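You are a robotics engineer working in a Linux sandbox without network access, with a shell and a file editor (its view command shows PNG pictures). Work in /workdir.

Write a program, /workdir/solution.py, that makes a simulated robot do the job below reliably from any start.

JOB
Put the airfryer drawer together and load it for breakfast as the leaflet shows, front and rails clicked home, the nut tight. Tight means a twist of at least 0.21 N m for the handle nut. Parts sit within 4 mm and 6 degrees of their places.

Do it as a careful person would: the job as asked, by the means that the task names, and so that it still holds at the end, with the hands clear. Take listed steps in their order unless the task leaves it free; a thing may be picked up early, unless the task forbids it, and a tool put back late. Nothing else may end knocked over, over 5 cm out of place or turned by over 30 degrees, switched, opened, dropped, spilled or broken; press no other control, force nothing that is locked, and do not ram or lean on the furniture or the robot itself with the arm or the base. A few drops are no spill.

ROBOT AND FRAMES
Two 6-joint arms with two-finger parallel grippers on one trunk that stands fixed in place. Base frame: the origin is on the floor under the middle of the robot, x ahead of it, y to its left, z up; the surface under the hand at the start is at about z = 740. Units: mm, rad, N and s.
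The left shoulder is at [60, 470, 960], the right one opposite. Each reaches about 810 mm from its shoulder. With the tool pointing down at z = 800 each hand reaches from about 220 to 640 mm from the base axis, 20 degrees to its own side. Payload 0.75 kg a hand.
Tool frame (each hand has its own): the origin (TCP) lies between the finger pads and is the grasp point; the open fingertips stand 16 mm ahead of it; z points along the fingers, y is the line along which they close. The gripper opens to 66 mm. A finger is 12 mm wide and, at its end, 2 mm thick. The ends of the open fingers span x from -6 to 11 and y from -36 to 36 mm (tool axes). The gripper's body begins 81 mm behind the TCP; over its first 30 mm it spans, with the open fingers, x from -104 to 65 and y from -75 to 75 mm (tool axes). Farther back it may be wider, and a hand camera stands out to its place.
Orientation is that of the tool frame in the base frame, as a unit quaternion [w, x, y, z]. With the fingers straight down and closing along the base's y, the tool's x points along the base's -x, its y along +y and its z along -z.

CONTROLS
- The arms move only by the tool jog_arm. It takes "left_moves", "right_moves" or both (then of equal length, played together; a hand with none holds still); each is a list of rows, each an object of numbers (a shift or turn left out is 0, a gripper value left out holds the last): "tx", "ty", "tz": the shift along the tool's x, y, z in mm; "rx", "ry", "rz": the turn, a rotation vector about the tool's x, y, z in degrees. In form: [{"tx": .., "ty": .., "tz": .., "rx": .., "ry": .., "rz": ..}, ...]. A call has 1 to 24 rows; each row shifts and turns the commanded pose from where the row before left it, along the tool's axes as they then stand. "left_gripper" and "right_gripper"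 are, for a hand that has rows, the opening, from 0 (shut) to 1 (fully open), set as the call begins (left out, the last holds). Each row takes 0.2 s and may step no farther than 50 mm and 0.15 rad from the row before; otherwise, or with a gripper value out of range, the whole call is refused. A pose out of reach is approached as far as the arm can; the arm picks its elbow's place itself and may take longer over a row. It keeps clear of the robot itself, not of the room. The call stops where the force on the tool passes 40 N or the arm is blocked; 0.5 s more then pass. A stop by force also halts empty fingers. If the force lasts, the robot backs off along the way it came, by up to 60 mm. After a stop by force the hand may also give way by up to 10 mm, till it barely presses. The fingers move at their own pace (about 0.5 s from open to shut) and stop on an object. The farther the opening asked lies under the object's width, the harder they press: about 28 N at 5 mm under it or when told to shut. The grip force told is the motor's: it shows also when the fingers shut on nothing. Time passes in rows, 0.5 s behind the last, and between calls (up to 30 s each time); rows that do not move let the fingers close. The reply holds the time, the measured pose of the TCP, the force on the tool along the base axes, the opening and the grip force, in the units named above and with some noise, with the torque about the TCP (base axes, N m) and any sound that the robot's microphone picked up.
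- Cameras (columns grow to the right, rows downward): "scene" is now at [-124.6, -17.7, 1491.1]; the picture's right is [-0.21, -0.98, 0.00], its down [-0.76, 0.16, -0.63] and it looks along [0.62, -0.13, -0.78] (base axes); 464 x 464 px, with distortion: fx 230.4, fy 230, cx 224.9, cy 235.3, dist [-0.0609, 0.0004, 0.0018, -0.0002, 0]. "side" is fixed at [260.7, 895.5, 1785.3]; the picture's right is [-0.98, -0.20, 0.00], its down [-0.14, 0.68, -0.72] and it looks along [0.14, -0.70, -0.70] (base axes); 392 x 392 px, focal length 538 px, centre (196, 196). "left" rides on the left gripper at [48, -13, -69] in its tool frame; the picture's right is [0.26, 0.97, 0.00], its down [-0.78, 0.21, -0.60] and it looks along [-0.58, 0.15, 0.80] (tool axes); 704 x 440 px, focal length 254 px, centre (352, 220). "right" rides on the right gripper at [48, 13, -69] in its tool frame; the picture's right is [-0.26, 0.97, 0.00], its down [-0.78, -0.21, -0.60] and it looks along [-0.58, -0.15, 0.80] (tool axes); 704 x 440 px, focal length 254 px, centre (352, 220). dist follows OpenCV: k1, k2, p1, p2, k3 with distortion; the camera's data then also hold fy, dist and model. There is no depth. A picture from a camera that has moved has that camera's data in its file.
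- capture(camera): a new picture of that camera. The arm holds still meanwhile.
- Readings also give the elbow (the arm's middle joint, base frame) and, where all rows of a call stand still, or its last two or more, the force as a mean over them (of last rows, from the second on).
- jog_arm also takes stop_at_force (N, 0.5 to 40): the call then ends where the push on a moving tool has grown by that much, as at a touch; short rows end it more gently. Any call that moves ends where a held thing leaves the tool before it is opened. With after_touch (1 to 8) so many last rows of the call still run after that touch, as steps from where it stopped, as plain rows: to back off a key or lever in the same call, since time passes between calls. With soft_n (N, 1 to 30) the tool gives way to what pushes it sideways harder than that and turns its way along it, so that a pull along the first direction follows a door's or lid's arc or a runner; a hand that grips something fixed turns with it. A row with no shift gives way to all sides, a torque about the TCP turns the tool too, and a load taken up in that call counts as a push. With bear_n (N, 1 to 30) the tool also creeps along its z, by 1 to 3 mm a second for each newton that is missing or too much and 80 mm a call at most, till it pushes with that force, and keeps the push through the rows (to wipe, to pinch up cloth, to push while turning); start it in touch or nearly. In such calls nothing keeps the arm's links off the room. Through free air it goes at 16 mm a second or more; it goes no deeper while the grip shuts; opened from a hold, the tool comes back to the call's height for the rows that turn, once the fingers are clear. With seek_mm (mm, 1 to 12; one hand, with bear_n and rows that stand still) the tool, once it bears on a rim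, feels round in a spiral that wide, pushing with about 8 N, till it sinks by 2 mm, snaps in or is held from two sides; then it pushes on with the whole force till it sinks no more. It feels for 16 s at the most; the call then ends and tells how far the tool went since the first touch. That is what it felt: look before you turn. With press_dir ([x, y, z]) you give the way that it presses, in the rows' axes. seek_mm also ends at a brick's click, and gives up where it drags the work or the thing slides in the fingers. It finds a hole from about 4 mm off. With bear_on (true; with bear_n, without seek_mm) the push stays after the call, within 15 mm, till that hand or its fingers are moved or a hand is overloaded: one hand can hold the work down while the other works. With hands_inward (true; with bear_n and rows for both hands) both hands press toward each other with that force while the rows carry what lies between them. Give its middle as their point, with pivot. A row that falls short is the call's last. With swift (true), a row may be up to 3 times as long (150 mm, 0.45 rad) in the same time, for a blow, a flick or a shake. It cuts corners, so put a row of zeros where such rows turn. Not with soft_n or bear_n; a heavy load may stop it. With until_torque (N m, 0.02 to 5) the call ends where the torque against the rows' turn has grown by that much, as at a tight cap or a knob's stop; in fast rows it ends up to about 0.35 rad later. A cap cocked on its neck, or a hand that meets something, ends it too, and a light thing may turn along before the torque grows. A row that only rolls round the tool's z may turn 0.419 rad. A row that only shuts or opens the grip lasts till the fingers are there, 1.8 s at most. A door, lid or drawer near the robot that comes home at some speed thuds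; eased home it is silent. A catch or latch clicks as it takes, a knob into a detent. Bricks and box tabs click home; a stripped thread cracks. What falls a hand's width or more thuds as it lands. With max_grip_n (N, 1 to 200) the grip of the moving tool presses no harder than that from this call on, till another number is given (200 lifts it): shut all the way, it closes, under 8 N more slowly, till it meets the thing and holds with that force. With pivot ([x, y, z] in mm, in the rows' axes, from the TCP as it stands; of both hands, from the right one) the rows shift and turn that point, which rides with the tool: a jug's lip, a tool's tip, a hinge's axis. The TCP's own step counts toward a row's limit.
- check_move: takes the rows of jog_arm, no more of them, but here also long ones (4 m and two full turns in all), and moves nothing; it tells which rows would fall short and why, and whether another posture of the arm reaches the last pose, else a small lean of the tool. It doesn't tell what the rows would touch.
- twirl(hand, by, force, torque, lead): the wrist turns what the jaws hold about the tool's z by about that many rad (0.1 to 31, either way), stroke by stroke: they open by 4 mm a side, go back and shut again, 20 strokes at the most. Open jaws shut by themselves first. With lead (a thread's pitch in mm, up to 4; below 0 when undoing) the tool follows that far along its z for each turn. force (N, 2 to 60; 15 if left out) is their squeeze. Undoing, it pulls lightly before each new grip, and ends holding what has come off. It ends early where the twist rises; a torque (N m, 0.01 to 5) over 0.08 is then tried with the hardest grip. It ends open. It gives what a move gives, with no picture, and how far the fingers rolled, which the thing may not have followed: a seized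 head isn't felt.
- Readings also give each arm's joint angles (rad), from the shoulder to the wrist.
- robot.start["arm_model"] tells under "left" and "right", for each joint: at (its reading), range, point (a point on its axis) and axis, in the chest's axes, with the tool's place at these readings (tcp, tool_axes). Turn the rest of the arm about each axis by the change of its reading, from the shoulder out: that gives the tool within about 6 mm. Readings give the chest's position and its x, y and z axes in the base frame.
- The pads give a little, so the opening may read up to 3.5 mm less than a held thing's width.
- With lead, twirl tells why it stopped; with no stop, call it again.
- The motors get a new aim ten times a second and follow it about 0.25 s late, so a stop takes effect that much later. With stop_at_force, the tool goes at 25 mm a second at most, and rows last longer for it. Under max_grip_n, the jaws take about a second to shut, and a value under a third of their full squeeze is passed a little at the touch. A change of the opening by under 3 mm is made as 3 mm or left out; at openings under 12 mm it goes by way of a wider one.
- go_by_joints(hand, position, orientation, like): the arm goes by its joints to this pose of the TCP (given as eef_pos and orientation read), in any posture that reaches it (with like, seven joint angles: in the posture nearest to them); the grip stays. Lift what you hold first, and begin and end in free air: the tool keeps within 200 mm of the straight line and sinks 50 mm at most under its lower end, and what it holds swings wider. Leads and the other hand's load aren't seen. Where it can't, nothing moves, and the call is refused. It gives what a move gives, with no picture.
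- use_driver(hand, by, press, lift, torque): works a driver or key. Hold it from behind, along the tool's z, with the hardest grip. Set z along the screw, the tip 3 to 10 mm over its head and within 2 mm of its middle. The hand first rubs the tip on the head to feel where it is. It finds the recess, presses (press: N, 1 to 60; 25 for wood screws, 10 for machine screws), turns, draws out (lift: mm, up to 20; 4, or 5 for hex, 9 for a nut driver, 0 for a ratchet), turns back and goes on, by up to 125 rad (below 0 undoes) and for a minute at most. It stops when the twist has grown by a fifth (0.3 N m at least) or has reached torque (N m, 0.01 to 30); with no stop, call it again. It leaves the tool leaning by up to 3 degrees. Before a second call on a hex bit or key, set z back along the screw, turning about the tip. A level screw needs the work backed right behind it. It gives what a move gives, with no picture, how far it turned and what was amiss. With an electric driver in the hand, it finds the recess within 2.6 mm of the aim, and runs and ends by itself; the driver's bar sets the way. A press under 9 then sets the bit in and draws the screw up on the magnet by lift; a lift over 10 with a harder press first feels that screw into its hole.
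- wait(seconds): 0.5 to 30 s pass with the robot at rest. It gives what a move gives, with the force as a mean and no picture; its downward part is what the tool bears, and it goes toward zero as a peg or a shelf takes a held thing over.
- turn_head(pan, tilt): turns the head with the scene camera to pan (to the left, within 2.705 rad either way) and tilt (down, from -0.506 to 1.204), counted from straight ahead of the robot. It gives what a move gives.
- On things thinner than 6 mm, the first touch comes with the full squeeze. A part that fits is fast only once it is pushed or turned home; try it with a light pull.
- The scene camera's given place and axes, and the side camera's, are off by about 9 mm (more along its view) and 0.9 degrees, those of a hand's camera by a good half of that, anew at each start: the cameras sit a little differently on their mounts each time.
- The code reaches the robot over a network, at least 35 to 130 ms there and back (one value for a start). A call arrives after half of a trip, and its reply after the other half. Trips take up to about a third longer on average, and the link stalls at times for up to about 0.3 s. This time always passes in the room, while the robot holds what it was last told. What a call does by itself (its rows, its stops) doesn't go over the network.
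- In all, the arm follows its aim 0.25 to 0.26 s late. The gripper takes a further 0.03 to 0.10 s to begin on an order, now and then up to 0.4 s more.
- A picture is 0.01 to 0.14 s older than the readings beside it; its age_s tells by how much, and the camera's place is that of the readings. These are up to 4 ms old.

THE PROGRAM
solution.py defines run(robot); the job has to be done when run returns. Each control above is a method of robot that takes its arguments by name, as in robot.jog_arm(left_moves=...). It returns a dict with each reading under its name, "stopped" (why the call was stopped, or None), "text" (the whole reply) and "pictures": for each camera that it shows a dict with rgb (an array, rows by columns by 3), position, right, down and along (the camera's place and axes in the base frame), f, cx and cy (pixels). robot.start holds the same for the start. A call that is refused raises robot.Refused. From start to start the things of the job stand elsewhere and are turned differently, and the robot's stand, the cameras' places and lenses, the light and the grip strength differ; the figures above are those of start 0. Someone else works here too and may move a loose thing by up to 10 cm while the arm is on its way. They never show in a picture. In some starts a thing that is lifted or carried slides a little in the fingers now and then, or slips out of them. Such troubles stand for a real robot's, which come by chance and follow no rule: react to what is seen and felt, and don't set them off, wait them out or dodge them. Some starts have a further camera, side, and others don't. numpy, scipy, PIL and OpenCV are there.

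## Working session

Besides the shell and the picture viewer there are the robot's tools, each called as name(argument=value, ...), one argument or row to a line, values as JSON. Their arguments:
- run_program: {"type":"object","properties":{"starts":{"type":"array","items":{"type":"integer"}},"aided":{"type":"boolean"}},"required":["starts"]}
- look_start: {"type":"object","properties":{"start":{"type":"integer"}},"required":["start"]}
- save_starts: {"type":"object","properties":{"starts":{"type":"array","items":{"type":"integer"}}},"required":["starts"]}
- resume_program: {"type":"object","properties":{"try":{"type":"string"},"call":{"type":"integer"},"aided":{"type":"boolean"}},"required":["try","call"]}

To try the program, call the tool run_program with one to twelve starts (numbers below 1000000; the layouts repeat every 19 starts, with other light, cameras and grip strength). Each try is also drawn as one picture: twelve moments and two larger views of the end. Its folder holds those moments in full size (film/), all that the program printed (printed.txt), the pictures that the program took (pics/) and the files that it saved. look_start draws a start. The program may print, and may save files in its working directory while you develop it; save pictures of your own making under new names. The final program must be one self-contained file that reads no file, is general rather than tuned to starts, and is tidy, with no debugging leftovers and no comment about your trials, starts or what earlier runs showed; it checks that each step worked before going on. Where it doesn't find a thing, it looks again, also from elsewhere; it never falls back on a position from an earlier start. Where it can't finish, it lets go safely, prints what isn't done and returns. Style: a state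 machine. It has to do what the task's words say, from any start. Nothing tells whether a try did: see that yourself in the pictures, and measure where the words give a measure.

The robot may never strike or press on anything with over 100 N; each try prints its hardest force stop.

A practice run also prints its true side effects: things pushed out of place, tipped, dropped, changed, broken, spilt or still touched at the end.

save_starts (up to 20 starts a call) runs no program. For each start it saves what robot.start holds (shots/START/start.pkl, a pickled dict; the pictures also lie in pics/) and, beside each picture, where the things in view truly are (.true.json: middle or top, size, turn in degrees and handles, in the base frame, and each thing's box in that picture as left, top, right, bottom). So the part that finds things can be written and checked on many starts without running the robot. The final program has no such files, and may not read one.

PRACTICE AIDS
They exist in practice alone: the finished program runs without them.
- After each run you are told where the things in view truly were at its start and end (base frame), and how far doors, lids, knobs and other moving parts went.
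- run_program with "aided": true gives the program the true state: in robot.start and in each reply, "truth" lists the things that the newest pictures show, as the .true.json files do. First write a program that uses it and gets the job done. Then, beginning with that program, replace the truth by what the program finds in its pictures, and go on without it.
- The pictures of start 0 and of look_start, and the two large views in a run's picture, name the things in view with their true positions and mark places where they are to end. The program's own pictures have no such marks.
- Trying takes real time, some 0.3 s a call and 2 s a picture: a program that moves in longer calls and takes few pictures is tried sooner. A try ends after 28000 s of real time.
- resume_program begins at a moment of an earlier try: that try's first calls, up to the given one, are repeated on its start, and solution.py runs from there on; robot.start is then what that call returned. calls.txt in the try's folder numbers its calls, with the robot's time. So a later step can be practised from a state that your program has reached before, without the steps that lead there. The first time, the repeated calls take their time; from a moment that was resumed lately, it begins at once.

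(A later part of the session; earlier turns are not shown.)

```bash
cd /workdir; cat src/c_parts.py src/i_move.py src/g_world.py
```

```text
# ---------------------------------------------------------------- the parts, each with its origin at its foot

TABLE_TOP, BOARD_TOP = 740., 748.
BOARD_HALF = np.array([450., 165.])
RACK_MIDDLE, RACK_HALF, RACK_RISE = np.array([345., 0.]), np.array([83., 40.]), 4.


def pan_shape():
    s = Shape(4.).outline(np.vstack([round_rectangle(94.9 - k, 79.9 - k, 11.5 - k, z)
                                     for k, z in ((5.5, 0), (1.6, 1.6), (0, 5.5), (0, 77.7))]), tone=-1)
    for k in (1, -1):
        s.block(box(-86.5, 86.5, k * 79.5, k * 77.5, 3, 77.6)).block(box(k * 94.5, k * 92.5, -71.5, 71.5, 3, 77.6))
        s.solid(box(105.5, 109.5, k * 28.2, k * 51.8, 9.8, 35.4))
        for j in (1, -1):
            s.block([(j * x, k * y, z) for x, y in ((94.5, 71.5), (91.5, 76.5), (86.5, 79.5), (86.5, 77.5), (92.5, 71.5))
                     for z in (3, 77.6)])
            s.block(box(j * 81.2, j * 84.6, k * 77, k * 80, 77.6, 83))
    return s.block(box(-92.5, 92.5, -77.5, 77.5, 2, 3)).solid(box(93, 118, -62, 62, 0, 9.8), tone=-1).done()


def front_shape():
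    s = Shape(4.).solid(box(-9.8, 9.7, -84.95, 84.95, -.3, 83.9), tone=-1).solid(box(9, 37.5, -13.5, 13.5, 22.5, 44), tone=-1)
    s.solid(lathe((2.7, 44), (2.7, 74.3), x=26.4, n=12), crease=0)
    return s.mark([(10, y, z) for y, z in ((-80, 72), (80, 72), (80, 79), (-80, 79))], (1, 0, 0), tone=1).done()


def handle_shape():
    shaft = np.vstack([round_rectangle(12.3 - k, 8.9 - k, 4.8 - k, x, n=4)[:, [2, 0, 1]] + [0, 0, 8.9]
                       for x, k in ((19.6, 0), (80.6, 0), (84, 1.5), (85.4, 4.5))])
    s = Shape(3.).solid(box(-14.5, 20.3, -13.9, 13.9, 0, 17.6), tone=-1).solid(shaft, tone=-1, crease=0)
    s.mark(ring(3.7, 17.6, n=12), tone=-1).mark(ring(3.7, 0, n=12), -UP, tone=-1)
    return s.mark(rectangle(30.4, 78.35, -7.95, 7.95, 17.9), tone=-1).done()


def nut_shape():
    s = Shape(3.).solid(lathe((14.95, 4.3), (14.95, 14.8))).block(lathe((7, 0), (7, 4.3), n=12))
    return s.mark(ring(3.25, 14.8, n=12), tone=-1).mark(ring(3.2, 0, n=12), -UP, tone=-1).done()


def plate_shape():
    s = Shape(4.).solid(box(-88.05, 88.05, -73.1, 73.1, 12, 15)).solid(box(-4.1, 4.1, -14.3, 14.3, 15, 49.8), tone=-1)
    for i, j in itertools.product((1, -1), repeat=2):
        s.mark(ring(21.5, 15, 45 * i, 36.1 * j)).block(box(78 * i, 82 * i, 63 * j, 67 * j, 0, 12))
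    return s.done()


def mould_shape():
    s = Shape(3.).solid(lathe((19.7, 0), (20.45, 20)), seam=20).solid(lathe((20.45, 20), (23.9, 39.4)), seam=20)
    return s.mark(ring(21., 39.5)).done()


def rail_shape():
    s = Shape(3.).solid(box(-80, 80, -5.3, 5.3, 0, 16))
    for a, b in zip((None, -60, -20, 20, 60), (-60, -20, 20, 60, None)):
        side = [(-80, 16), (-80, 26)] if a is None else [(a + 3, 16), (a + 3, 21), (a + 7, 26)]
        side += [(80, 16), (80, 26)] if b is None else [(b - 3, 16), (b - 3, 21), (b - 7, 26)]
        s.solid([(x, y, z) for x, z in side for y in (-1.9, 1.9)])
    return s.done()


def spit_shape():
    """Unlike the other parts, a spit has its origin in the middle of its sausage. Its axis is y."""
    def along_y(*steps, n):
        return lathe(*steps, n=n)[:, [0, 2, 1]]
    s = Shape(4.).solid(along_y(*[(r, k * y) for k in (1, -1) for r, y in ((4, 56.2), (8.5, 53.3), (11.1, 48.5))], n=20), crease=0)
    return s.solid(along_y((1.5, -91.5), (1.5, 99.5), n=8)).solid(along_y((3.7, -108.5), (3.7, -91.5), n=12), tone=-1).done()


def board_shape():
    """The board, with its origin on its top, and the two bars of the rack for the spits."""
    s = Shape(10.).solid(box(-450, 450, -165, 165, -8, 0), crease=0)
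    return s.block(box(261, 429, -78.5, -71.5, 0, 23)).block(box(261, 429, 71.5, 78.5, 0, 23)).done()


def finger_shape(k):
    """The finger on the side k of the tool's y, with the grip shut."""
    def section(z, x0, x1, inner, outer):
        return [(x, k * y, z) for x in (x0, x1) for y in (inner, outer)]
    s = Shape().block(section(16, -3.4, 6.4, 0, 1.8) + section(-28, -19, 15.3, 4.3, 21))
    s.block(section(-28, -19, 15.3, 4.3, 21) + section(-40, -24, 21, 5, 32) + section(-81, -32, 24, 7, 42))
    return s.done()


def wrist_shape():
    s = Shape(10.).block(box(-104, 65, -75, 75, -111, -81)).block(box(-50, 50, -55, 55, -230, -111))
    return s.block(box(32, 66, -30, 30, -85, -62)).done()


FINGERS = {k: finger_shape(k) for k in (1, -1)}
WRIST = wrist_shape()
FOREARM_SHAPE = Shape(25.).block(box(-38, 38, -38, 38, -30, 320)).done()


def hand_bodies(T, width):
    return [(FINGERS[k], T @ pose((0, k * width / 2, 0))) for k in (1, -1)] + [(WRIST, T)]


# Straight edges of a finger as its camera sees them: two ends, and the way from the dark side to the light one.
FINGER_EDGES = np.array([[(6.4, .05, 16), (-3.4, .05, 16), (0, 0, 1)],
                         [(-4.02, .21, 14), (-19.67, 4.48, -30), (-1, 0, 0)],
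                         [(6.86, 2.66, 14), (14.69, 19.72, -25), (1, 0, 0)],
                         [(.78, 2.21, -5), (6.51, 4.86, -33), (1, 0, 0)],
                         [(-1.05, 2.24, -5), (-9.85, 4.59, -30), (-1, 0, 0)]])


class Kind:
    """What is known beforehand of a kind of part.

    spots are points inside it, which have its colour in any picture; rests are the turns in which it can lie on a
    top, each with the period of its look about the vertical (0 where it is round). Some parts look the same from
    both ends but for a dark patch at one of them: badge holds points on that."""

    def __init__(self, name, shape, spots=(), rests=(), middle=None, badge=None):
        self.name, self.shape, self.spots, self.badge = name, shape, np.array(spots, float).reshape(-1, 3), badge
        self.middle = shape.centre if middle is None else np.array(middle, float)
        self.rests = []
        for R, period in rests:
            foot = R @ self.middle * [1, 1, 0] + UP * (shape.all @ R[2]).min()
            self.rests.append((pose(-foot, R), period * DEG))
        self.period = self.rests[0][1] if rests else 2 * np.pi
        self.twins = [pose(R=rz(a)) for a in np.arange(0, 6.28, self.period or np.pi / 12)]
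        self.passable = name in ('front', 'handle', 'rail', 'spit')

    def alike(self, A, B, within=3.):
        """Whether two poses put the part in about the same place."""
        ends = self.shape.centre + np.eye(3) * self.shape.radius / 3
        return min(np.linalg.norm(apply(A @ twin, ends) - apply(B, ends), axis=1).max() for twin in self.twins) < within


UPRIGHT = np.eye(3)
KINDS = {kind.name: kind for kind in (
    Kind('board', board_shape()),
    Kind('pan', pan_shape(), [(x, y, 30) for x in (-70, 0, 70) for y in (-55, 0, 55)], [(UPRIGHT, 360)], (0, 0, 30),
         np.mgrid[104:115:5, -20:21:5, 10:11].reshape(3, -1).T),
    Kind('front', front_shape(), [(0, y, z) for y in (-65, 0, 65) for z in (15, 55)],
                  [(UPRIGHT, 360), (ry(-90 * DEG), 360)], (0, 0, 42)),
    Kind('handle', handle_shape(), [(x, 0, 9) for x in (12, 25, 45, 65, 78)], [(UPRIGHT, 360)]),
    Kind('nut', nut_shape(), [(x, y, 9) for x in (-7, 7) for y in (-7, 7)], [(UPRIGHT, 0)]),
    Kind('plate', plate_shape(), [(0, y, z) for y in (-7, 7) for z in (28, 40)], [(UPRIGHT, 180)]),
    Kind('mould', mould_shape(), [(x, y, z) for x, y, z in ((0, 0, 8), (12, 0, 30), (-12, 0, 30), (0, 12, 30), (0, -12, 30))],
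                  [(UPRIGHT, 0)]),
    Kind('rail', rail_shape(), [(x, 0, 9) for x in (-70, -35, 0, 35, 70)], [(UPRIGHT, 180), (rx(90 * DEG), 360)]),
    Kind('spit', spit_shape(), [(0, y, 0) for y in (-44, -22, 0, 22, 44)], [(UPRIGHT, 360)], (0, 0, 0),
         np.mgrid[0:1, -105:-94:2, 0:1].reshape(3, -1).T))}
# ---------------------------------------------------------------- moving a hand among the things

def lifted(T, height):
    return pose(height * UP) @ T


def apart(A, B):
    """How far two poses are apart, a turn counting as its way at 100 mm."""
    d = between(A, B)
    return max(np.linalg.norm(d[:3]), 100 * np.linalg.norm(d[3:]))


class Mover:
    """Takes one hand to true poses, and looks through its camera."""

    def __init__(self, world, hand):
        self.world, self.hand, self.arm = world, hand, hand.arm

    def bodies(self, T):
        """The hand and its load with the tool at T."""
        shift = T @ inv(self.hand.T)
        return self.hand.bodies(T) + [(thing.shape, shift @ thing.T) for thing in self.world.things if thing.rides_on(self.hand)]

    def joints(self, T):
        """The joint angles for T, which is first drawn toward the shoulder if it's too far away."""
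        while self.arm.stretch(T) > 596:
            T = pose(2 * unit((self.arm.shoulder - apply(T, (0, 0, -HAND))) * [1, 1, .2])) @ T
        return self.hand.joints_for(T)

    def sampled(self, a, b, step):
        n = int(max(apart(self.arm.forward(a), self.arm.forward(b)) / step, np.abs(b - a).max() * 150 / step)) + 1
        return list(np.linspace(a, b, n + 1)[1:])

    def ascent(self, T, q, height, step):
        """The joint angles from q, at which the tool is at T, straight up to a height."""
        path = [q]
        for rise in np.linspace(0, height - T[2, 3], int((height - T[2, 3]) / step) + 2)[1:] if height > T[2, 3] else ():
            path.append(np.clip(path[-1] + wrap(self.joints(lifted(T, rise)) - path[-1]), JOINT_LOW, JOINT_HIGH))
        return path

    def route(self, goal, step):
        """A free way to the joint angles goal, as low as may be: up, across and down."""
        world, hand = self.world, self.hand
        obstacles = world.obstacles(but=[hand])
        ends = [hand.T, hand.pose_at(goal)]
        rooms = [world.room(self.bodies(T), obstacles) for T in ends]
        trunk = min(15., self.arm.trunk_gap(np.array(ends)).min() - 4)

        def free(path, growth):
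            for q in path[::max(1, int(24 / step))]:
                T = hand.pose_at(q)
                need = min(20., *(room - 2 + max(growth * apart(T, end), apart(T, end) / 4 - 40) for room, end in zip(rooms, ends)))
                if self.arm.trunk_gap(T) < trunk or not world.clear(self.bodies(T), obstacles, need):
                    return False
            return True

        low = min(T[2, 3] for T in ends)
        for height in (0, low + 35, low + 70, low + 110, low + 160, 1080):
            up, down = (self.ascent(T, q, height, step) for T, q in zip(ends, (self.arm.q, goal)))
            across = self.sampled(up[-1], down[-1], step)
            if free(across, .15) and free(up[1:] + down[1:], 0):
                return up[1:] + up[-1:] * (len(up) > 1) + across + down[::-1]
        return None

    def reach_one(self, goals):
        """Goes through free air to the first of some joint angles to which it finds a way, and tells whether there is one."""
        for goal in itertools.islice(goals, 5):
            path = self.route(goal, 22. if self.hand.held else 36.)
            if path:
                stopped = self.arm.follow(path, settle=True)
                if stopped:
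                    raise Trouble(f'the {self.arm.side} hand was stopped on its way: {stopped}')
                return True
        return False

    def travel(self, T):
        if not self.reach_one([self.joints(T)]):
            raise Trouble(f'the {self.arm.side} hand has no free way')

    def line(self, goal, step):
        """The joint angles along a straight line from the tool's pose to goal."""
        start, path = self.hand.T, [self.arm.q]
        n = int(apart(start, goal) / step) + 1
        for k in range(1, n + 1):
            path.append(self.hand.joints_for(blend(start, goal, k / n), path[-1]))
        return path[1:]

    def glide(self, goal, step=10., settle=True, **how):
        """Goes straight to goal; tells why it was stopped, if it was."""
        return self.arm.follow(self.line(goal, step), settle=settle, **how)

    def come_to(self, goal, within=.7, tries=4):
        """Goes to a goal nearby until the readings agree with it."""
        for _ in range(tries):
            if apart(self.hand.T, goal) < within or self.glide(goal, 6.):
                break
        return apart(self.hand.T, goal)

    def park(self):
        """Holds the hand up at its own side, out of the other's way."""
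        T = pose((450, -430 * self.arm.sign, 1150), ry(-80 * DEG) @ DOWN)
        if apart(self.arm.forward(self.arm.q), T) > 40:
            self.travel(self.hand.pose_at(self.arm.solve(T)))
        if not self.arm.in_step:
            self.arm.fall_in_step()

    def face(self, target, distance, heights=(90, 75, 60), across=None):
        """Turns the camera on target, with the picture's width along the direction across if one is given."""
        world, hand = self.world, self.hand

        def cost(view):
            T, q, (height, _) = view
            wide = T[:3, :3] @ hand.camera.local[:3, 0]
            askew = 0 if across is None else 2 * np.arccos(min(1, abs(wide @ across)))
            return abs(heights[0] - height) / 25 + askew + .4 * abs(q[3]) + .25 * np.abs(q - self.arm.q).sum()

        if self.arm.width < OPEN - 5:
            self.arm.grip(OPEN)
        obstacles = world.obstacles(but=[hand])
        views = sorted(world.views(hand, target, distance, heights), key=cost)[:40]
        return self.reach_one(q for T, q, _ in views if world.clear(self.bodies(T), obstacles, 20))

    def watch(self, part, base):
        """Puts the camera where it can best tell how a part stands to the one that is to take it, if it can."""
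        world, hand, now = self.world, self.hand, self.arm.q
        obstacles, other, options = world.obstacles(but=[hand]), world.other(hand).bodies(), {}
        for distance in (230, 310, 400):
            views = world.views(hand, (part.middle + base.middle) / 2, distance, (28, 42, 58), range(0, 360, 45))
            for T, q, way in sorted(views, key=lambda view: np.abs(view[1] - now).sum() + 2 * abs(view[1][3])):
                if (way in options or q[4] < .3 or abs(q[3]) > 1.9 or not world.clear(hand.bodies(T), obstacles, 25)
                        or least_gap(hand.bodies(T), other, 70, 70) < 70):
                    continue
                self.arm.q = q
                options[way] = np.log(vagueness(world, hand.camera.picture, part, base)) + .05 * np.abs(q - now).sum(), q
                self.arm.q = now
            if len(options) > 5:
                break
        return self.reach_one(q for _, q in sorted(options.values(), key=lambda option: option[0]))


def vagueness(world, picture, part, base):
    """About how far off a picture from its camera's present place would leave the part's foot, sideways of base."""
    at = np.c_[np.eye(3), -skew(part.T[:3, 3] - CENTRE)][:2]
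    total = 0
    for thing in (part, base):
        about = np.linalg.inv(twist(thing.middle))
        H = about.T @ np.diag(spread(4., 3.) ** -2.) @ about
        edges = world.in_view(picture, thing)
        if len(edges):
            J = Trace(picture, thing, edges).J
            H += J.T @ (J * edges.weight[:, None]) / (1 + edges.weight.sum() / 60)
        total += np.trace(at @ np.linalg.solve(H, at.T))
    return np.sqrt(total)
# ---------------------------------------------------------------- the world: hands, parts, and looking at them

AIM_PIXEL = np.array([0., -.38, 1.])


class World:
    def __init__(self, robot):
        self.rig, self.known, self.rng = Rig(robot), Filter(), np.random.default_rng(0)
        self.hands = {side: Hand(self.known, arm) for side, arm in self.rig.arms.items()}
        self.scene_camera = None
        self.board, self.pan, self.front, self.handle, self.nut, self.plate = (Thing(self.known, *what) for what in (
            ('board', 'grey'), ('pan', 'dark'), ('front', 'dark'), ('handle', 'slate'), ('nut', 'red'), ('plate', 'black')))
        self.moulds = [Thing(self.known, 'mould', colour) for colour in ('teal', 'teal', 'orange', 'orange')]
        self.rails = [Thing(self.known, 'rail', 'grey') for _ in range(2)]
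        self.spits = [Thing(self.known, 'spit', 'pink') for _ in range(4)]
        self.parts = [self.pan, self.front, self.plate, self.nut, *self.moulds, *self.spits, self.handle, *self.rails]
        self.leaflet = [self.front, self.handle, self.nut, self.plate, *self.moulds, *self.rails, *self.spits]
        self.front.seat = Seat(self.pan, (107.5, 0, 10), 25.4, 18., push=15., feel=4., aside=12.)
        self.handle.seat = Seat(self.front, (26.4, 0, 45), 30., 4.5, feel=5., aside=10., over=10.)
        self.nut.seat = Seat(self.front, (26.4, 0, 69), 6.5, 3.7, feel=6., aside=10., over=10.)
        self.plate.seat = Seat(self.pan, (0, 0, 3.6), 68., 6., play=2.)
        for mould, (x, y) in zip(self.moulds, ((-45, 36), (45, -36), (45, 36), (-45, -36))):
            mould.seat = Seat(self.plate, (x, y, 0), 15., 6.)
        for rail, y in zip(self.rails, (78.5, -78.5)):
            rail.seat = Seat(self.pan, (0, y, 65.6), 17.4, 8., push=20., feel=3.)
        for spit, x in zip(self.spits, (-60, -20, 20, 60)):
            spit.seat = Seat(self.pan, (x, 0, 83.3), 10., 4.5)
        self.nut_tight = False

    @property
    def things(self):
        return [thing for thing in [self.board] + self.parts if thing.found]

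    def other(self, hand):
        return self.hands['left' if hand.arm.side == 'right' else 'right']

    def share_out(self):
        """Of two loose parts that are alike, the one more to the left gets the seat that is more to the left."""
        for a, b in (self.moulds[:2], self.moulds[2:], self.rails):
            crossed = (a.middle[1] - b.middle[1]) * (a.seat.T[1, 3] - b.seat.T[1, 3]) < 0
            if crossed and all(part.found and part.parent is None and not part.misses for part in (a, b)):
                i, j = self.leaflet.index(a), self.leaflet.index(b)
                self.leaflet[i], self.leaflet[j], a.seat, b.seat = b, a, b.seat, a.seat

    # room

    def obstacles(self, but=(), hands=None):
        """Shapes and poses of all that is known, but for some things or hands and what rides on them."""
        bodies = [(thing.shape, thing.T) for thing in self.things if not any(thing is one or thing.rides_on(one) for one in but)]
        return bodies + [body for hand in (self.hands.values() if hands is None else hands) if hand not in but for body in hand.bodies()]

    def room(self, bodies, obstacles, enough=30., need=-np.inf):
        """How far bodies keep from obstacles, the table and what stands behind the board."""
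        corners = np.vstack([apply(T, shape.all) for shape, T in bodies])
        least = min(enough, corners[:, 2].min() - TABLE_TOP)
        if self.board.found:
            behind = apply(inv(self.board.T), corners)
            least = min(least, np.min(BOARD_HALF[1] + 95 + .3 * behind[:, 2] - behind[:, 1]))
        return least_gap(bodies, obstacles, least, need)

    def clear(self, bodies, obstacles, need):
        return self.room(bodies, obstacles, need, need) >= need

    # pictures

    def take(self, hand=None):
        """A picture from a hand's camera, or from the head's."""
        name = hand.arm.side if hand else 'scene'
        data = self.rig.call('capture', camera=name)['pictures'][name]
        C = pose(data['position'], square_up(np.c_[data['right'], data['down'], data['along']]))
        if hand:
            hand.see(C)
        elif self.scene_camera is None:
            self.scene_camera = Camera(self.known, C, spread(9., .8))
        for each in self.hands.values():
            each.catch_up()
        camera = hand.camera if hand else self.scene_camera
        camera.picture = Picture(data, camera)
        return camera.picture

    def in_view(self, picture, thing):
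        """The edges of a thing that a picture should show."""
        C, T = picture.camera.T, thing.T
        edges = edges_of(thing.shape, apply(inv(T), C[:3, 3]), picture.focal[0])
        X = apply(inv(C) @ T, edges.point)
        edges = edges.pick((X[:, 2] > 25) & picture.within(picture.project(X)))
        blinds = [(other.shape, other.T, -.25) for other in self.things if other is not thing]
        for hand in self.hands.values():
            blinds += [(shape, B, 1.) for shape, B in hand.bodies()[:2 if picture.camera is hand.camera else 4]]
        for shape, B, margin in blinds:
            if len(edges):
                edges = edges.pick(~shape.hides(apply(inv(B), C[:3, 3]), apply(inv(B) @ T, edges.point), margin))
        return edges.thinned(260) if len(edges) else edges

    def views(self, hand, target, distance, heights=(90, 75, 60), rolls=range(0, 360, 20)):
        """Poses of the tool from which its camera has target clear of the fingers, with their joint angles."""
        aim = unit(hand.camera.local[:3, :3] @ AIM_PIXEL)
        side = unit(np.cross(aim, UP))
        for height in heights:
            for bearing in range(0, 360, 30) if height < 90 else (0,):
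                out = rz(bearing * DEG) @ ry(-height * DEG)[:, 0]
                level = rz(bearing * DEG)[:, 1]
                R0 = np.c_[-out, level, np.cross(-out, level)] @ np.c_[aim, side, np.cross(aim, side)].T
                for roll in rolls:
                    R = rot(out * roll * DEG) @ R0
                    T = pose(target + out * distance - R @ hand.camera.local[:3, 3], R)
                    q = hand.joints_for(T)
                    if hand.arm.reaches(T, q, 8):
                        yield T, q, (height, bearing)
```

```bash
cd /workdir; cat src/d_arm.py; cat dev/t_log.py; cat dev/tr.sh
```

```text
# ---------------------------------------------------------------- an arm: kinematics and friction

UPPER_ARM, FOREARM, HAND = np.array([59.55, 0., 300.]), 300., 199.8
UPPER, CROOK, REACH = np.linalg.norm(UPPER_ARM), np.arctan2(UPPER_ARM[0], UPPER_ARM[2]), 598.
JOINT_LOW = np.array([-3., -1.75, .1, -2.6, .12, -3.])
JOINT_HIGH = np.array([3., 1.18, 3.05, 2.6, 2.15, 3.])
DOWN = np.diag([-1., 1., -1.])
OPEN = 66.
HAND_POINTS = np.array([(x, y, -90) for x in (-104, -48, 8, 65) for y in (-75, -25, 25, 75) if abs(x + 20) > 60 or abs(y) > 60]
                       + [(x, y, -170) for x in (-50, 50) for y in (-55, 55)]
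                       + [(0, k * y, z) for k in (1, -1) for y, z in ((35, 16), (65, -40))], float)


class Trouble(Exception):
    """A step didn't go as planned."""


class Arm:
    """One arm, in the terms of its own readings. Its moves allow for the sag and the friction of its joints."""

    def __init__(self, rig, side):
        self.rig, self.side = rig, side
        self.sign = 1 if side == 'right' else -1
        self.shoulder = np.array([60., -470. * self.sign, 960.])
        self.q, self.width, self.twist, self.fresh = None, OPEN, 0., False
        self.aim, self.bias, self.in_step = None, np.zeros(6), False

    def chain(self, q):
        """The tool's pose, and the axis of each joint with a point on it."""
        R0 = rz(q[0])
        R1 = R0 @ ry(q[1])
        R2 = R1 @ ry(q[2])
        R3 = R2 @ rz(q[3])
        R4 = R3 @ ry(q[4])
        elbow = self.shoulder + R1 @ UPPER_ARM
        wrist = elbow + R2[:, 2] * FOREARM
        return (pose(wrist + R4[:, 2] * HAND, R4 @ rz(q[5])),
                np.array([UP, R0[:, 1], R0[:, 1], R2[:, 2], R3[:, 1], R4[:, 2]]),
                np.array([self.shoulder, self.shoulder, elbow, wrist, wrist, wrist]))

    def forward(self, q):
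        return self.chain(q)[0]

    def forearm(self, T):
        q = self.solve(T)
        return pose(self.shoulder + rz(q[0]) @ ry(q[1]) @ UPPER_ARM, rz(q[0]) @ ry(q[1] + q[2]))

    def stretch(self, T):
        """How far the wrist is from the shoulder with the tool at T, which may be many poses."""
        return np.linalg.norm(T[..., :3, 3] - T[..., :3, 2] * HAND - self.shoulder, axis=-1)

    def solve(self, T, near=None):
        """The joint angles that put the tool at T; the rolls may pass their limits to stay near the given angles."""
        x, y, z = np.moveaxis(T[..., :3, 3] - T[..., :3, 2] * HAND - self.shoulder, -1, 0)
        bend = np.arccos(np.clip((x * x + y * y + z * z - UPPER ** 2 - FOREARM ** 2) / (2 * UPPER * FOREARM), -1, 1))
        q0, q2 = np.arctan2(y, x), bend + CROOK
        q1 = np.arctan2(np.hypot(x, y), z) - CROOK - np.arctan2(FOREARM * np.sin(bend), UPPER + FOREARM * np.cos(bend))
        c0, s0, c, s = (f(a)[..., None] for a in (q0, q1 + q2) for f in (np.cos, np.sin))
        out, aside, up = c0 * T[..., 0, :3] + s0 * T[..., 1, :3], c0 * T[..., 1, :3] - s0 * T[..., 0, :3], T[..., 2, :3]
        under, along = c * out - s * up, s * out + c * up
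        q = np.stack([q0, q1, q2, np.arctan2(aside[..., 2], under[..., 2]), np.arccos(np.clip(along[..., 2], -1, 1)),
                      np.arctan2(along[..., 1], -along[..., 0])], -1)
        return q if near is None else near + wrap(q - near)

    @staticmethod
    def span(q):
        """How far the wrist is from the shoulder at these joint angles."""
        return np.sqrt(UPPER ** 2 + FOREARM ** 2 + 2 * UPPER * FOREARM * np.cos(np.maximum(q[..., 2] - CROOK, 0)))

    def trunk_gap(self, T):
        """How far the hand keeps from the robot's trunk and the arm's pedestal with the tool at T, which may be many poses."""
        X = HAND_POINTS @ T[..., :3, :3].swapaxes(-1, -2) + T[..., None, :3, 3]
        trunk = np.maximum(X[..., 0] - 185, X[..., 2] - 830)
        pedestal = np.maximum(np.linalg.norm(X[..., :2] - self.shoulder[:2], axis=-1) - 99, X[..., 2] - 940)
        return np.minimum(trunk, pedestal).min(-1)

    def reaches(self, T, q, spare=0.):
        return (max(self.stretch(T) - 4, self.span(q)) < REACH - spare and np.all(q > JOINT_LOW) and np.all(q < JOINT_HIGH)
                and self.trunk_gap(T) > 3 * spare)

    def read(self, reply):
        self.q = self.solve(pose(reply[self.side + '_eef_pos'], from_quaternion(reply[self.side + '_orientation'])))
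        self.width, self.fresh = reply[self.side + '_grip_width'], True
        self.twist = -self.forward(self.q)[:3, 2] @ reply[self.side + '_wrist_torque']

    def slack(self, q):
        """How far each joint's aim lies from it in the middle of its friction, and the half width of that."""
        upper, fore, hand = np.sin(q[1] + .196), np.sin(q[1] + q[2]), np.hypot(*self.forward(q)[:2, 2])
        shoulder, elbow = 21.5 * upper + 6.5 * fore + 3.3 * hand, 9 * fore + 4 * hand
        return (np.array([0, -shoulder, -elbow, 0, -3, 0]) / 1000,
                np.array([4.5, 4.6 + .38 * abs(shoulder), 6, 2.3, 1.2, 4.5]) / 1000)

    def rows_to(self, aims):
        """The rows that take the command through these joint angles."""
        rows, aims = [], aims[::-1]
        while aims:
            step = inv(self.forward(self.aim)) @ self.forward(aims[-1])
            shift, turn = step[:3, 3], rotvec(step[:3, :3])
            n = int(max(np.linalg.norm(shift) / 45, np.linalg.norm(turn) / .14)) + 1
            if n > 1:
                aims += list(np.linspace(aims[-1], self.aim, n + 1)[1:-1])
            else:
                rows.append(dict(zip(('tx', 'ty', 'tz', 'rx', 'ry', 'rz'), map(float, np.r_[shift, turn / DEG]))))
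                self.aim = aims.pop()
        return rows

    def jog(self, rows, **how):
        """Plays rows; tells why they were stopped or fell short, if they did."""
        for k in range(0, len(rows), 24):
            reply = self.rig.call('jog_arm', **{self.side + '_moves': rows[k:k + 24]}, **how)
            if reply['stopped']:
                self.lose_step()
                return reply['stopped']
            if 'out of reach' in reply['text']:
                self.lose_step()
                self.fall_in_step()
                return 'the pose is out of reach'
        return None

    def follow(self, path, settle=False, **how):
        """Goes through the joint angles of path. With settle, the joints end in the middle of their friction."""
        lean, last, aims = np.zeros(6), self.q, []
        for q in path:
            lean = np.clip(lean + (q - last) / .002, -1, 1)
            sag, band = self.slack(q)
            aims.append(q + sag + self.bias + band * lean)
            last = q
        if settle:
            aims += [aims[-1], aims[-1], aims[-1] - band * lean * [1, 1, 1, 0, 0, 0]]
        start = self.q
        stopped = self.jog(self.rows_to(aims), **how)
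        if not stopped:
            moved = np.abs(self.q - start) > .002
            self.bias += np.where(moved, .6, .3) * np.clip(path[-1] - self.q, -.03, .03) * [1, 1, 1, .5, .5, .5]
        return stopped

    def lose_step(self):
        """A stop leaves the command at the measured pose."""
        self.aim, self.in_step = self.q, False

    def fall_in_step(self):
        """Gives the arm an absolute command for the place where it is, which ends any push."""
        bias = self.bias * self.in_step
        aim = self.q + self.slack(self.q)[0] + bias
        T = self.forward(aim)
        like = np.insert(aim * [self.sign, 1, 1, self.sign, 1, self.sign], 2, 0)
        try:
            self.rig.call('go_by_joints', hand=self.side, position=T[:3, 3].tolist(),
                          orientation=to_quaternion(T[:3, :3]), like=like.tolist())
            self.aim, self.bias, self.in_step = aim, bias, True
        except Trouble:
            self.in_step = False

    def bear(self, force, way, rows=6, **how):
        """Lets the tool creep along a way in its own axes until it presses with force, and eases off again."""
        self.rig.call('jog_arm', **{self.side + '_moves': [{'tz': 0}] * rows}, bear_n=force, press_dir=way.tolist(), **how)
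        self.aim = self.q
        self.fall_in_step()

    def grip(self, width, squeeze=200., rows=({'tz': 0},), **how):
        return self.jog(list(rows), **{self.side + '_gripper': float(np.clip(width / OPEN, 0, 1))}, max_grip_n=squeeze, **how)

    def roll(self, width, squeeze, wait, angle, steps, **how):
        """Sets the grip, waits some rows for the fingers, and turns the tool about its own z."""
        self.aim = self.aim + [0, 0, 0, 0, 0, angle]
        return self.grip(width, squeeze, [{'tz': 0}] * wait + [{'rz': float(angle / DEG / steps)}] * steps, **how)


class Rig:
    """The robot: both arms, and whether its microphone has heard a catch take."""

    def __init__(self, robot):
        self.robot, self.clicked = robot, False
        self.arms = {side: Arm(self, side) for side in ('left', 'right')}
        for arm in self.arms.values():
            arm.read(robot.start)
            arm.aim = arm.q + arm.slack(arm.q)[0]

    def call(self, control, **arguments):
        try:
            reply = getattr(self.robot, control)(**arguments)
        except self.robot.Refused as refusal:
            raise Trouble(f'{control} was refused: {refusal}')
        for arm in self.arms.values():
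            if arm.side + '_eef_pos' in reply:
                arm.read(reply)
        self.clicked |= any(sound in str(reply.get('heard')) for sound in ('snap', 'click'))
        return reply
import pickle,time,os,io,types,traceback
np.set_printoptions(precision=1,suppress=True,linewidth=170)
def _shared():
    S={('g',k):v for k,v in globals().items() if isinstance(v,(type,types.FunctionType)) and not k.startswith('_') and (getattr(v,'__module__',None)==Job.__module__)}
    for k,v in KINDS.items(): S['kind',k]=v;S['shape',k]=v.shape
    for k,v in GRASPS.items():
        for n,g in enumerate(v): S['grasp',k,n]=g
    return S
_S={}
def freeze(job):
    if not _S: _S.update({id(v):k for k,v in _shared().items()})
    f=io.BytesIO()
    class P(pickle.Pickler):
        def persistent_id(s,o):
            if o is job.world.rig.robot: return ('robot',)
            if isinstance(o,Picture): return ('picture',)
            if isinstance(o,Spy): return ('spy',)
            return _S.get(id(o))
    P(f).dump(job);return f.getvalue()
def thaw(b,robot):
    S=_shared();S['robot',]=robot;S['picture',]=None;S['spy',]=None
    class U(pickle.Unpickler):
        def persistent_load(s,k): return S[tuple(k)]
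    job=U(io.BytesIO(b)).load();vars(job.world.rig).pop('call',None)
    fresh=Job(robot)
    for a,b in [(job,fresh),(job.world,fresh.world),(job.world.rig,fresh.world.rig),*zip(job.world.rig.arms.values(),fresh.world.rig.arms.values()),*zip(job.workers.values(),fresh.workers.values()),*zip(job.workers,fresh.workers),*zip([job.world.board]+job.world.parts,[fresh.world.board]+fresh.world.parts)]:
        for k,v in vars(b).items():
            if k not in vars(a): setattr(a,k,v)
    for a,b in zip(job.world.leaflet,fresh.world.leaflet):
        for k,v in vars(b.seat).items():
            if k not in('base','costs') and (k!='local' or np.abs(a.seat.local-v).max()<3): setattr(a.seat,k,v)
    for w in job.workers.values(): w.picture=w.hand.camera.picture=Picture(dict(rgb=np.zeros((440,704,3),np.uint8),f=254.,cx=352,cy=220),w.hand.camera)
    return job
TN={'pan':'fryer pan','front':'drawer front','handle':'drawer handle','nut':'handle nut','plate':'crisper plate','teal mould':'teal egg mould','orange mould':'orange egg mould','rail':'notched rail','spit':'sausage spit','board':'white kitchen board'}
def versus(t,truth):
    c=apply(t.T,t.shape.centre);o=[x for x in truth if x['name']==TN[t.name]]
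    if not o: return None,None
    x=min(o,key=lambda x:np.linalg.norm(c-x['centre']));return c-x['centre'],x
def rel(a,b):
    T=inv(b)@a;return f'{T[:3,3]} rot{rotvec(T[:3,:3])/DEG}'
def shares(m): return ' '.join(f'{t.name.split()[-1]}:{v.share:.2f}/{v.amount:.0f}' for t,v in m.seen.items() if v.amount>25 or t is m.hand.held)
class Spy:
    """Logs every call, with the state before it."""
    def __init__(s,job,first=0):
        rig=job.world.rig
        s.job,s.n,s.call,s.f,s.t,s.last=job,first,rig.call,open('log.pk','wb'),open('trace.txt','w'),{};rig.call=s
        pickle.dump((first,'start',{},{k:v for k,v in rig.robot.start.items() if k!='pictures'},None),s.f)
    def say(s,*a): print(f'[{s.n}]',*a,file=s.t,flush=True)
    def __call__(s,control,**a):
        S=freeze(s.job) if control=='capture' else None
        r=s.call(control,**a);s.n+=1
        q=dict(r)
        if control!='capture': q.pop('pictures',None)
        else: q['pictures']={k:dict(v,rgb=cv2.imencode('.png',np.asarray(v['rgb']),[cv2.IMWRITE_PNG_COMPRESSION,1])[1]) for k,v in r['pictures'].items()}
        pickle.dump((s.n,control,a,q,S),s.f);s.f.flush();s.last=r
        if control=='capture': s.cap=r
        if 'clock' in r: s.clock=r['clock']
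        if r.get('stopped') or r.get('heard'): s.say(f'   {control}: {str(r.get("stopped"))[:110]} {r.get("heard") or ""}')
        if 'the right tool went since the first touch' in r or 'the left tool went since the first touch' in r: s.say('   seek',[v for k,v in r.items() if 'first touch' in k])
        return r
def tell_plan(p):
    return f"{p.part.name} cost {p.cost:.1f} {p.hand.arm.side} tilt {p.grasp.tilt} at {p.grasp.point}"+(f" > {p.second.tilt}" if p.second else '')+(' final' if p.final else f' to {p.target[:2,3]}')
def instrument(spy):
    def after(cls,name,f):
        old=getattr(cls,name)
        def new(self,*a,**k):
            r=old(self,*a,**k);f(self,r,*a,**k);return r
        setattr(cls,name,new)
    def look(m,r):
        if spy.job.state.__name__ in('run_down','pull_up') and m.share(m.world.nut)>.55: return
        h=m.hand.held or m.mate.hand.held;extra=''
        if h and h.seat and apart(h.T,h.seat.T)<130: extra=' seat '+rel(h.T,h.seat.T)
        if m.hand.held: extra+=f' grip {rel(m.hand.T,h.T@m.hand.grasp.T)} w{m.arm.width:.1f}'
        spy.say(f'  look {m.arm.side[0]}',shares(m),extra)
    after(Worker,'look',look)
    def closed(m,r,part,grasp):
        spy.say(f'  closed {m.arm.width:.1f}',rel(m.hand.T,part.T@grasp.T))
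    after(Worker,'close_on',closed)
    def stroked(m,r,way,firm):
        if firm: spy.say(f'  firm {r:.2f} height {m.world.nut.seat.height(m.world.nut):.1f} handle {yaw_of(m.world.handle.local)/DEG:.1f}')
    after(Worker,'stroke',stroked)
    low=Worker.lower
    def lower(m,T):
        low(m,T);p=m.hand.held;d=(inv(p.seat.T)@p.T)[:3,3];g=(inv(p.seat.T)@T)[:3,3]
        if np.hypot(*g[:2])<20: vars(spy).setdefault('steps',[]).append(f'{g[2]:.0f}:{d[0]-g[0]:.1f},{d[1]-g[1]:.1f},{d[2]-g[2]:.1f}')
    Worker.lower=lower
    tch=Worker.touched
    def touched(m,share):
        if getattr(spy,'steps',None): spy.say('  sink',' '.join(spy.steps));spy.steps=[]
        tch(m,share)
    Worker.touched=touched
    old=globals()['vagueness']
    def vag(world,picture,part,base):
        v=old(world,picture,part,base)
        if picture.camera.parent.held: spy.say(f'  vagueness {v:.2f}')
        return v
    globals()['vagueness']=vag
PLACES={'drawer front':[(121.3,0,52,0)],'drawer handle':[(169.9,0,64,0)],'handle nut':[(133.9,0,81,None)],'crisper plate':[(0,0,28.5,180)],'teal egg mould':[(-45,36,23.5,None),(45,-36,23.5,None)],'orange egg mould':[(45,36,23.5,None),(-45,-36,23.5,None)],'notched rail':[(0,78.5,79,180),(0,-78.5,79,180)],'sausage spit':[(x,-4.5,84,0) for x in(-60,-20,20,60)]}
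def judge_truth(truth):
    pan=[t for t in truth if t['name']=='fryer pan']
    if not pan: return 'no pan'
    P=pose(np.array(pan[0]['centre'])-[0,0,41],rz(pan[0]['yaw']*DEG))@pose((-11.5,0,0));out=[];n=0;worst=0
    for t in truth:
        if t['name'] in PLACES:
            c=apply(inv(P),t['centre']);p=min(PLACES[t['name']],key=lambda p:np.linalg.norm(c-p[:3]));d=c-p[:3];n+=1
            dy=0 if p[3] is None else wrap(t['yaw']-pan[0]['yaw'],p[3] or 360);tl=t['tilt']*('spit' not in t['name']);worst=max(worst,np.linalg.norm(d))
            if np.linalg.norm(d)>2.9 or abs(dy)>4 or tl>3: out.append(f"{t['name'].split()[-1]}{np.round(d).astype(int)}y{dy:.0f}t{tl}")
    return f'{n}/14 seen, worst {worst:.1f} '+' '.join(out[:5])
def run(robot):
    n=0;until=None
    if robot.start.get('clock',0)>1:
        tag,n=open('/workdir/dev/resume.txt').read().split()[:2];n=int(n)
        job=thaw(open(f'/workdir/runs/{tag}/state_{n}.pk','rb').read(),robot)
        try_seats(job.world);job.troubles=0
        for a in job.world.rig.arms.values():
            if a.side+'_eef_pos' in robot.start: a.read(robot.start)
    else: job=Job(robot)
    spy=Spy(job,n);instrument(spy);t0=time.time();stop=open('/workdir/dev/stop.txt').read().strip() if os.path.exists('/workdir/dev/stop.txt') else ''
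    while job.state:
        name=job.state.__name__;before=job.troubles
        if not os.path.exists(f'state_{spy.n}.pk'): open(f'state_{spy.n}.pk','wb').write(freeze(job))
        if name not in('decide','deliver','run_down','pull_up'): spy.say(f'== {name}',tell_plan(job.plan) if name in('fetch',) else job.wanted().name if name=='search' else job.plan.part.name if name in('fit_in','set_down','hand_over','set_right') else '',f'({getattr(spy,"clock",0):.0f} s, real {time.time()-t0:.0f}, cpu {time.process_time():.0f})')
        if stop and eval(stop): break
        if os.path.exists('/workdir/dev/exp.py'):
            G=dict(globals());exec(open('/workdir/dev/exp.py').read(),G)
            if G['when'](job,name,spy):
                try: G['experiment'](job,spy)
                except Exception: print(traceback.format_exc()[-700:])
                break
        try:
            out=io.StringIO()
            with contextlib.redirect_stdout(out): job.step()
            if out.getvalue(): spy.say('!!',out.getvalue().strip());print(f'[{spy.n}]',out.getvalue().strip()[:90])
        except Exception: spy.say(traceback.format_exc());print(traceback.format_exc()[-700:]);break
        if name=='check' or name=='inspect':
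            for p in ([job.plan.part] if name=='check' else job.world.leaflet): spy.say('  sits',p.name,rel(p.T,p.seat.T))
    r=job.world.rig.call('capture',camera='scene')
    if 'truth' in r: print('JUDGE',judge_truth(r['truth']));spy.say('JUDGE',judge_truth(r['truth']))
    open('state_end.pk','wb').write(freeze(job))
    print(f'calls {spy.n} clock {getattr(spy,"clock",0):.0f} real {time.time()-t0:.0f} cpu {time.process_time():.0f} troubles {job.troubles}')
# tr.sh tag from to
awk -v a=$2 -v b=$3 '{n=substr($1,2,length($1)-2)+0; if (n>=a && n<=b) print}' $(ls -d /workdir/runs/*$1 | tail -1)/trace.txt | sed -e 's/  */ /g' -e 's/\[ /[/g' -e 's/; the commanded pose.*//' -e 's/, real.*//' | cut -c1-${4:-210}
```

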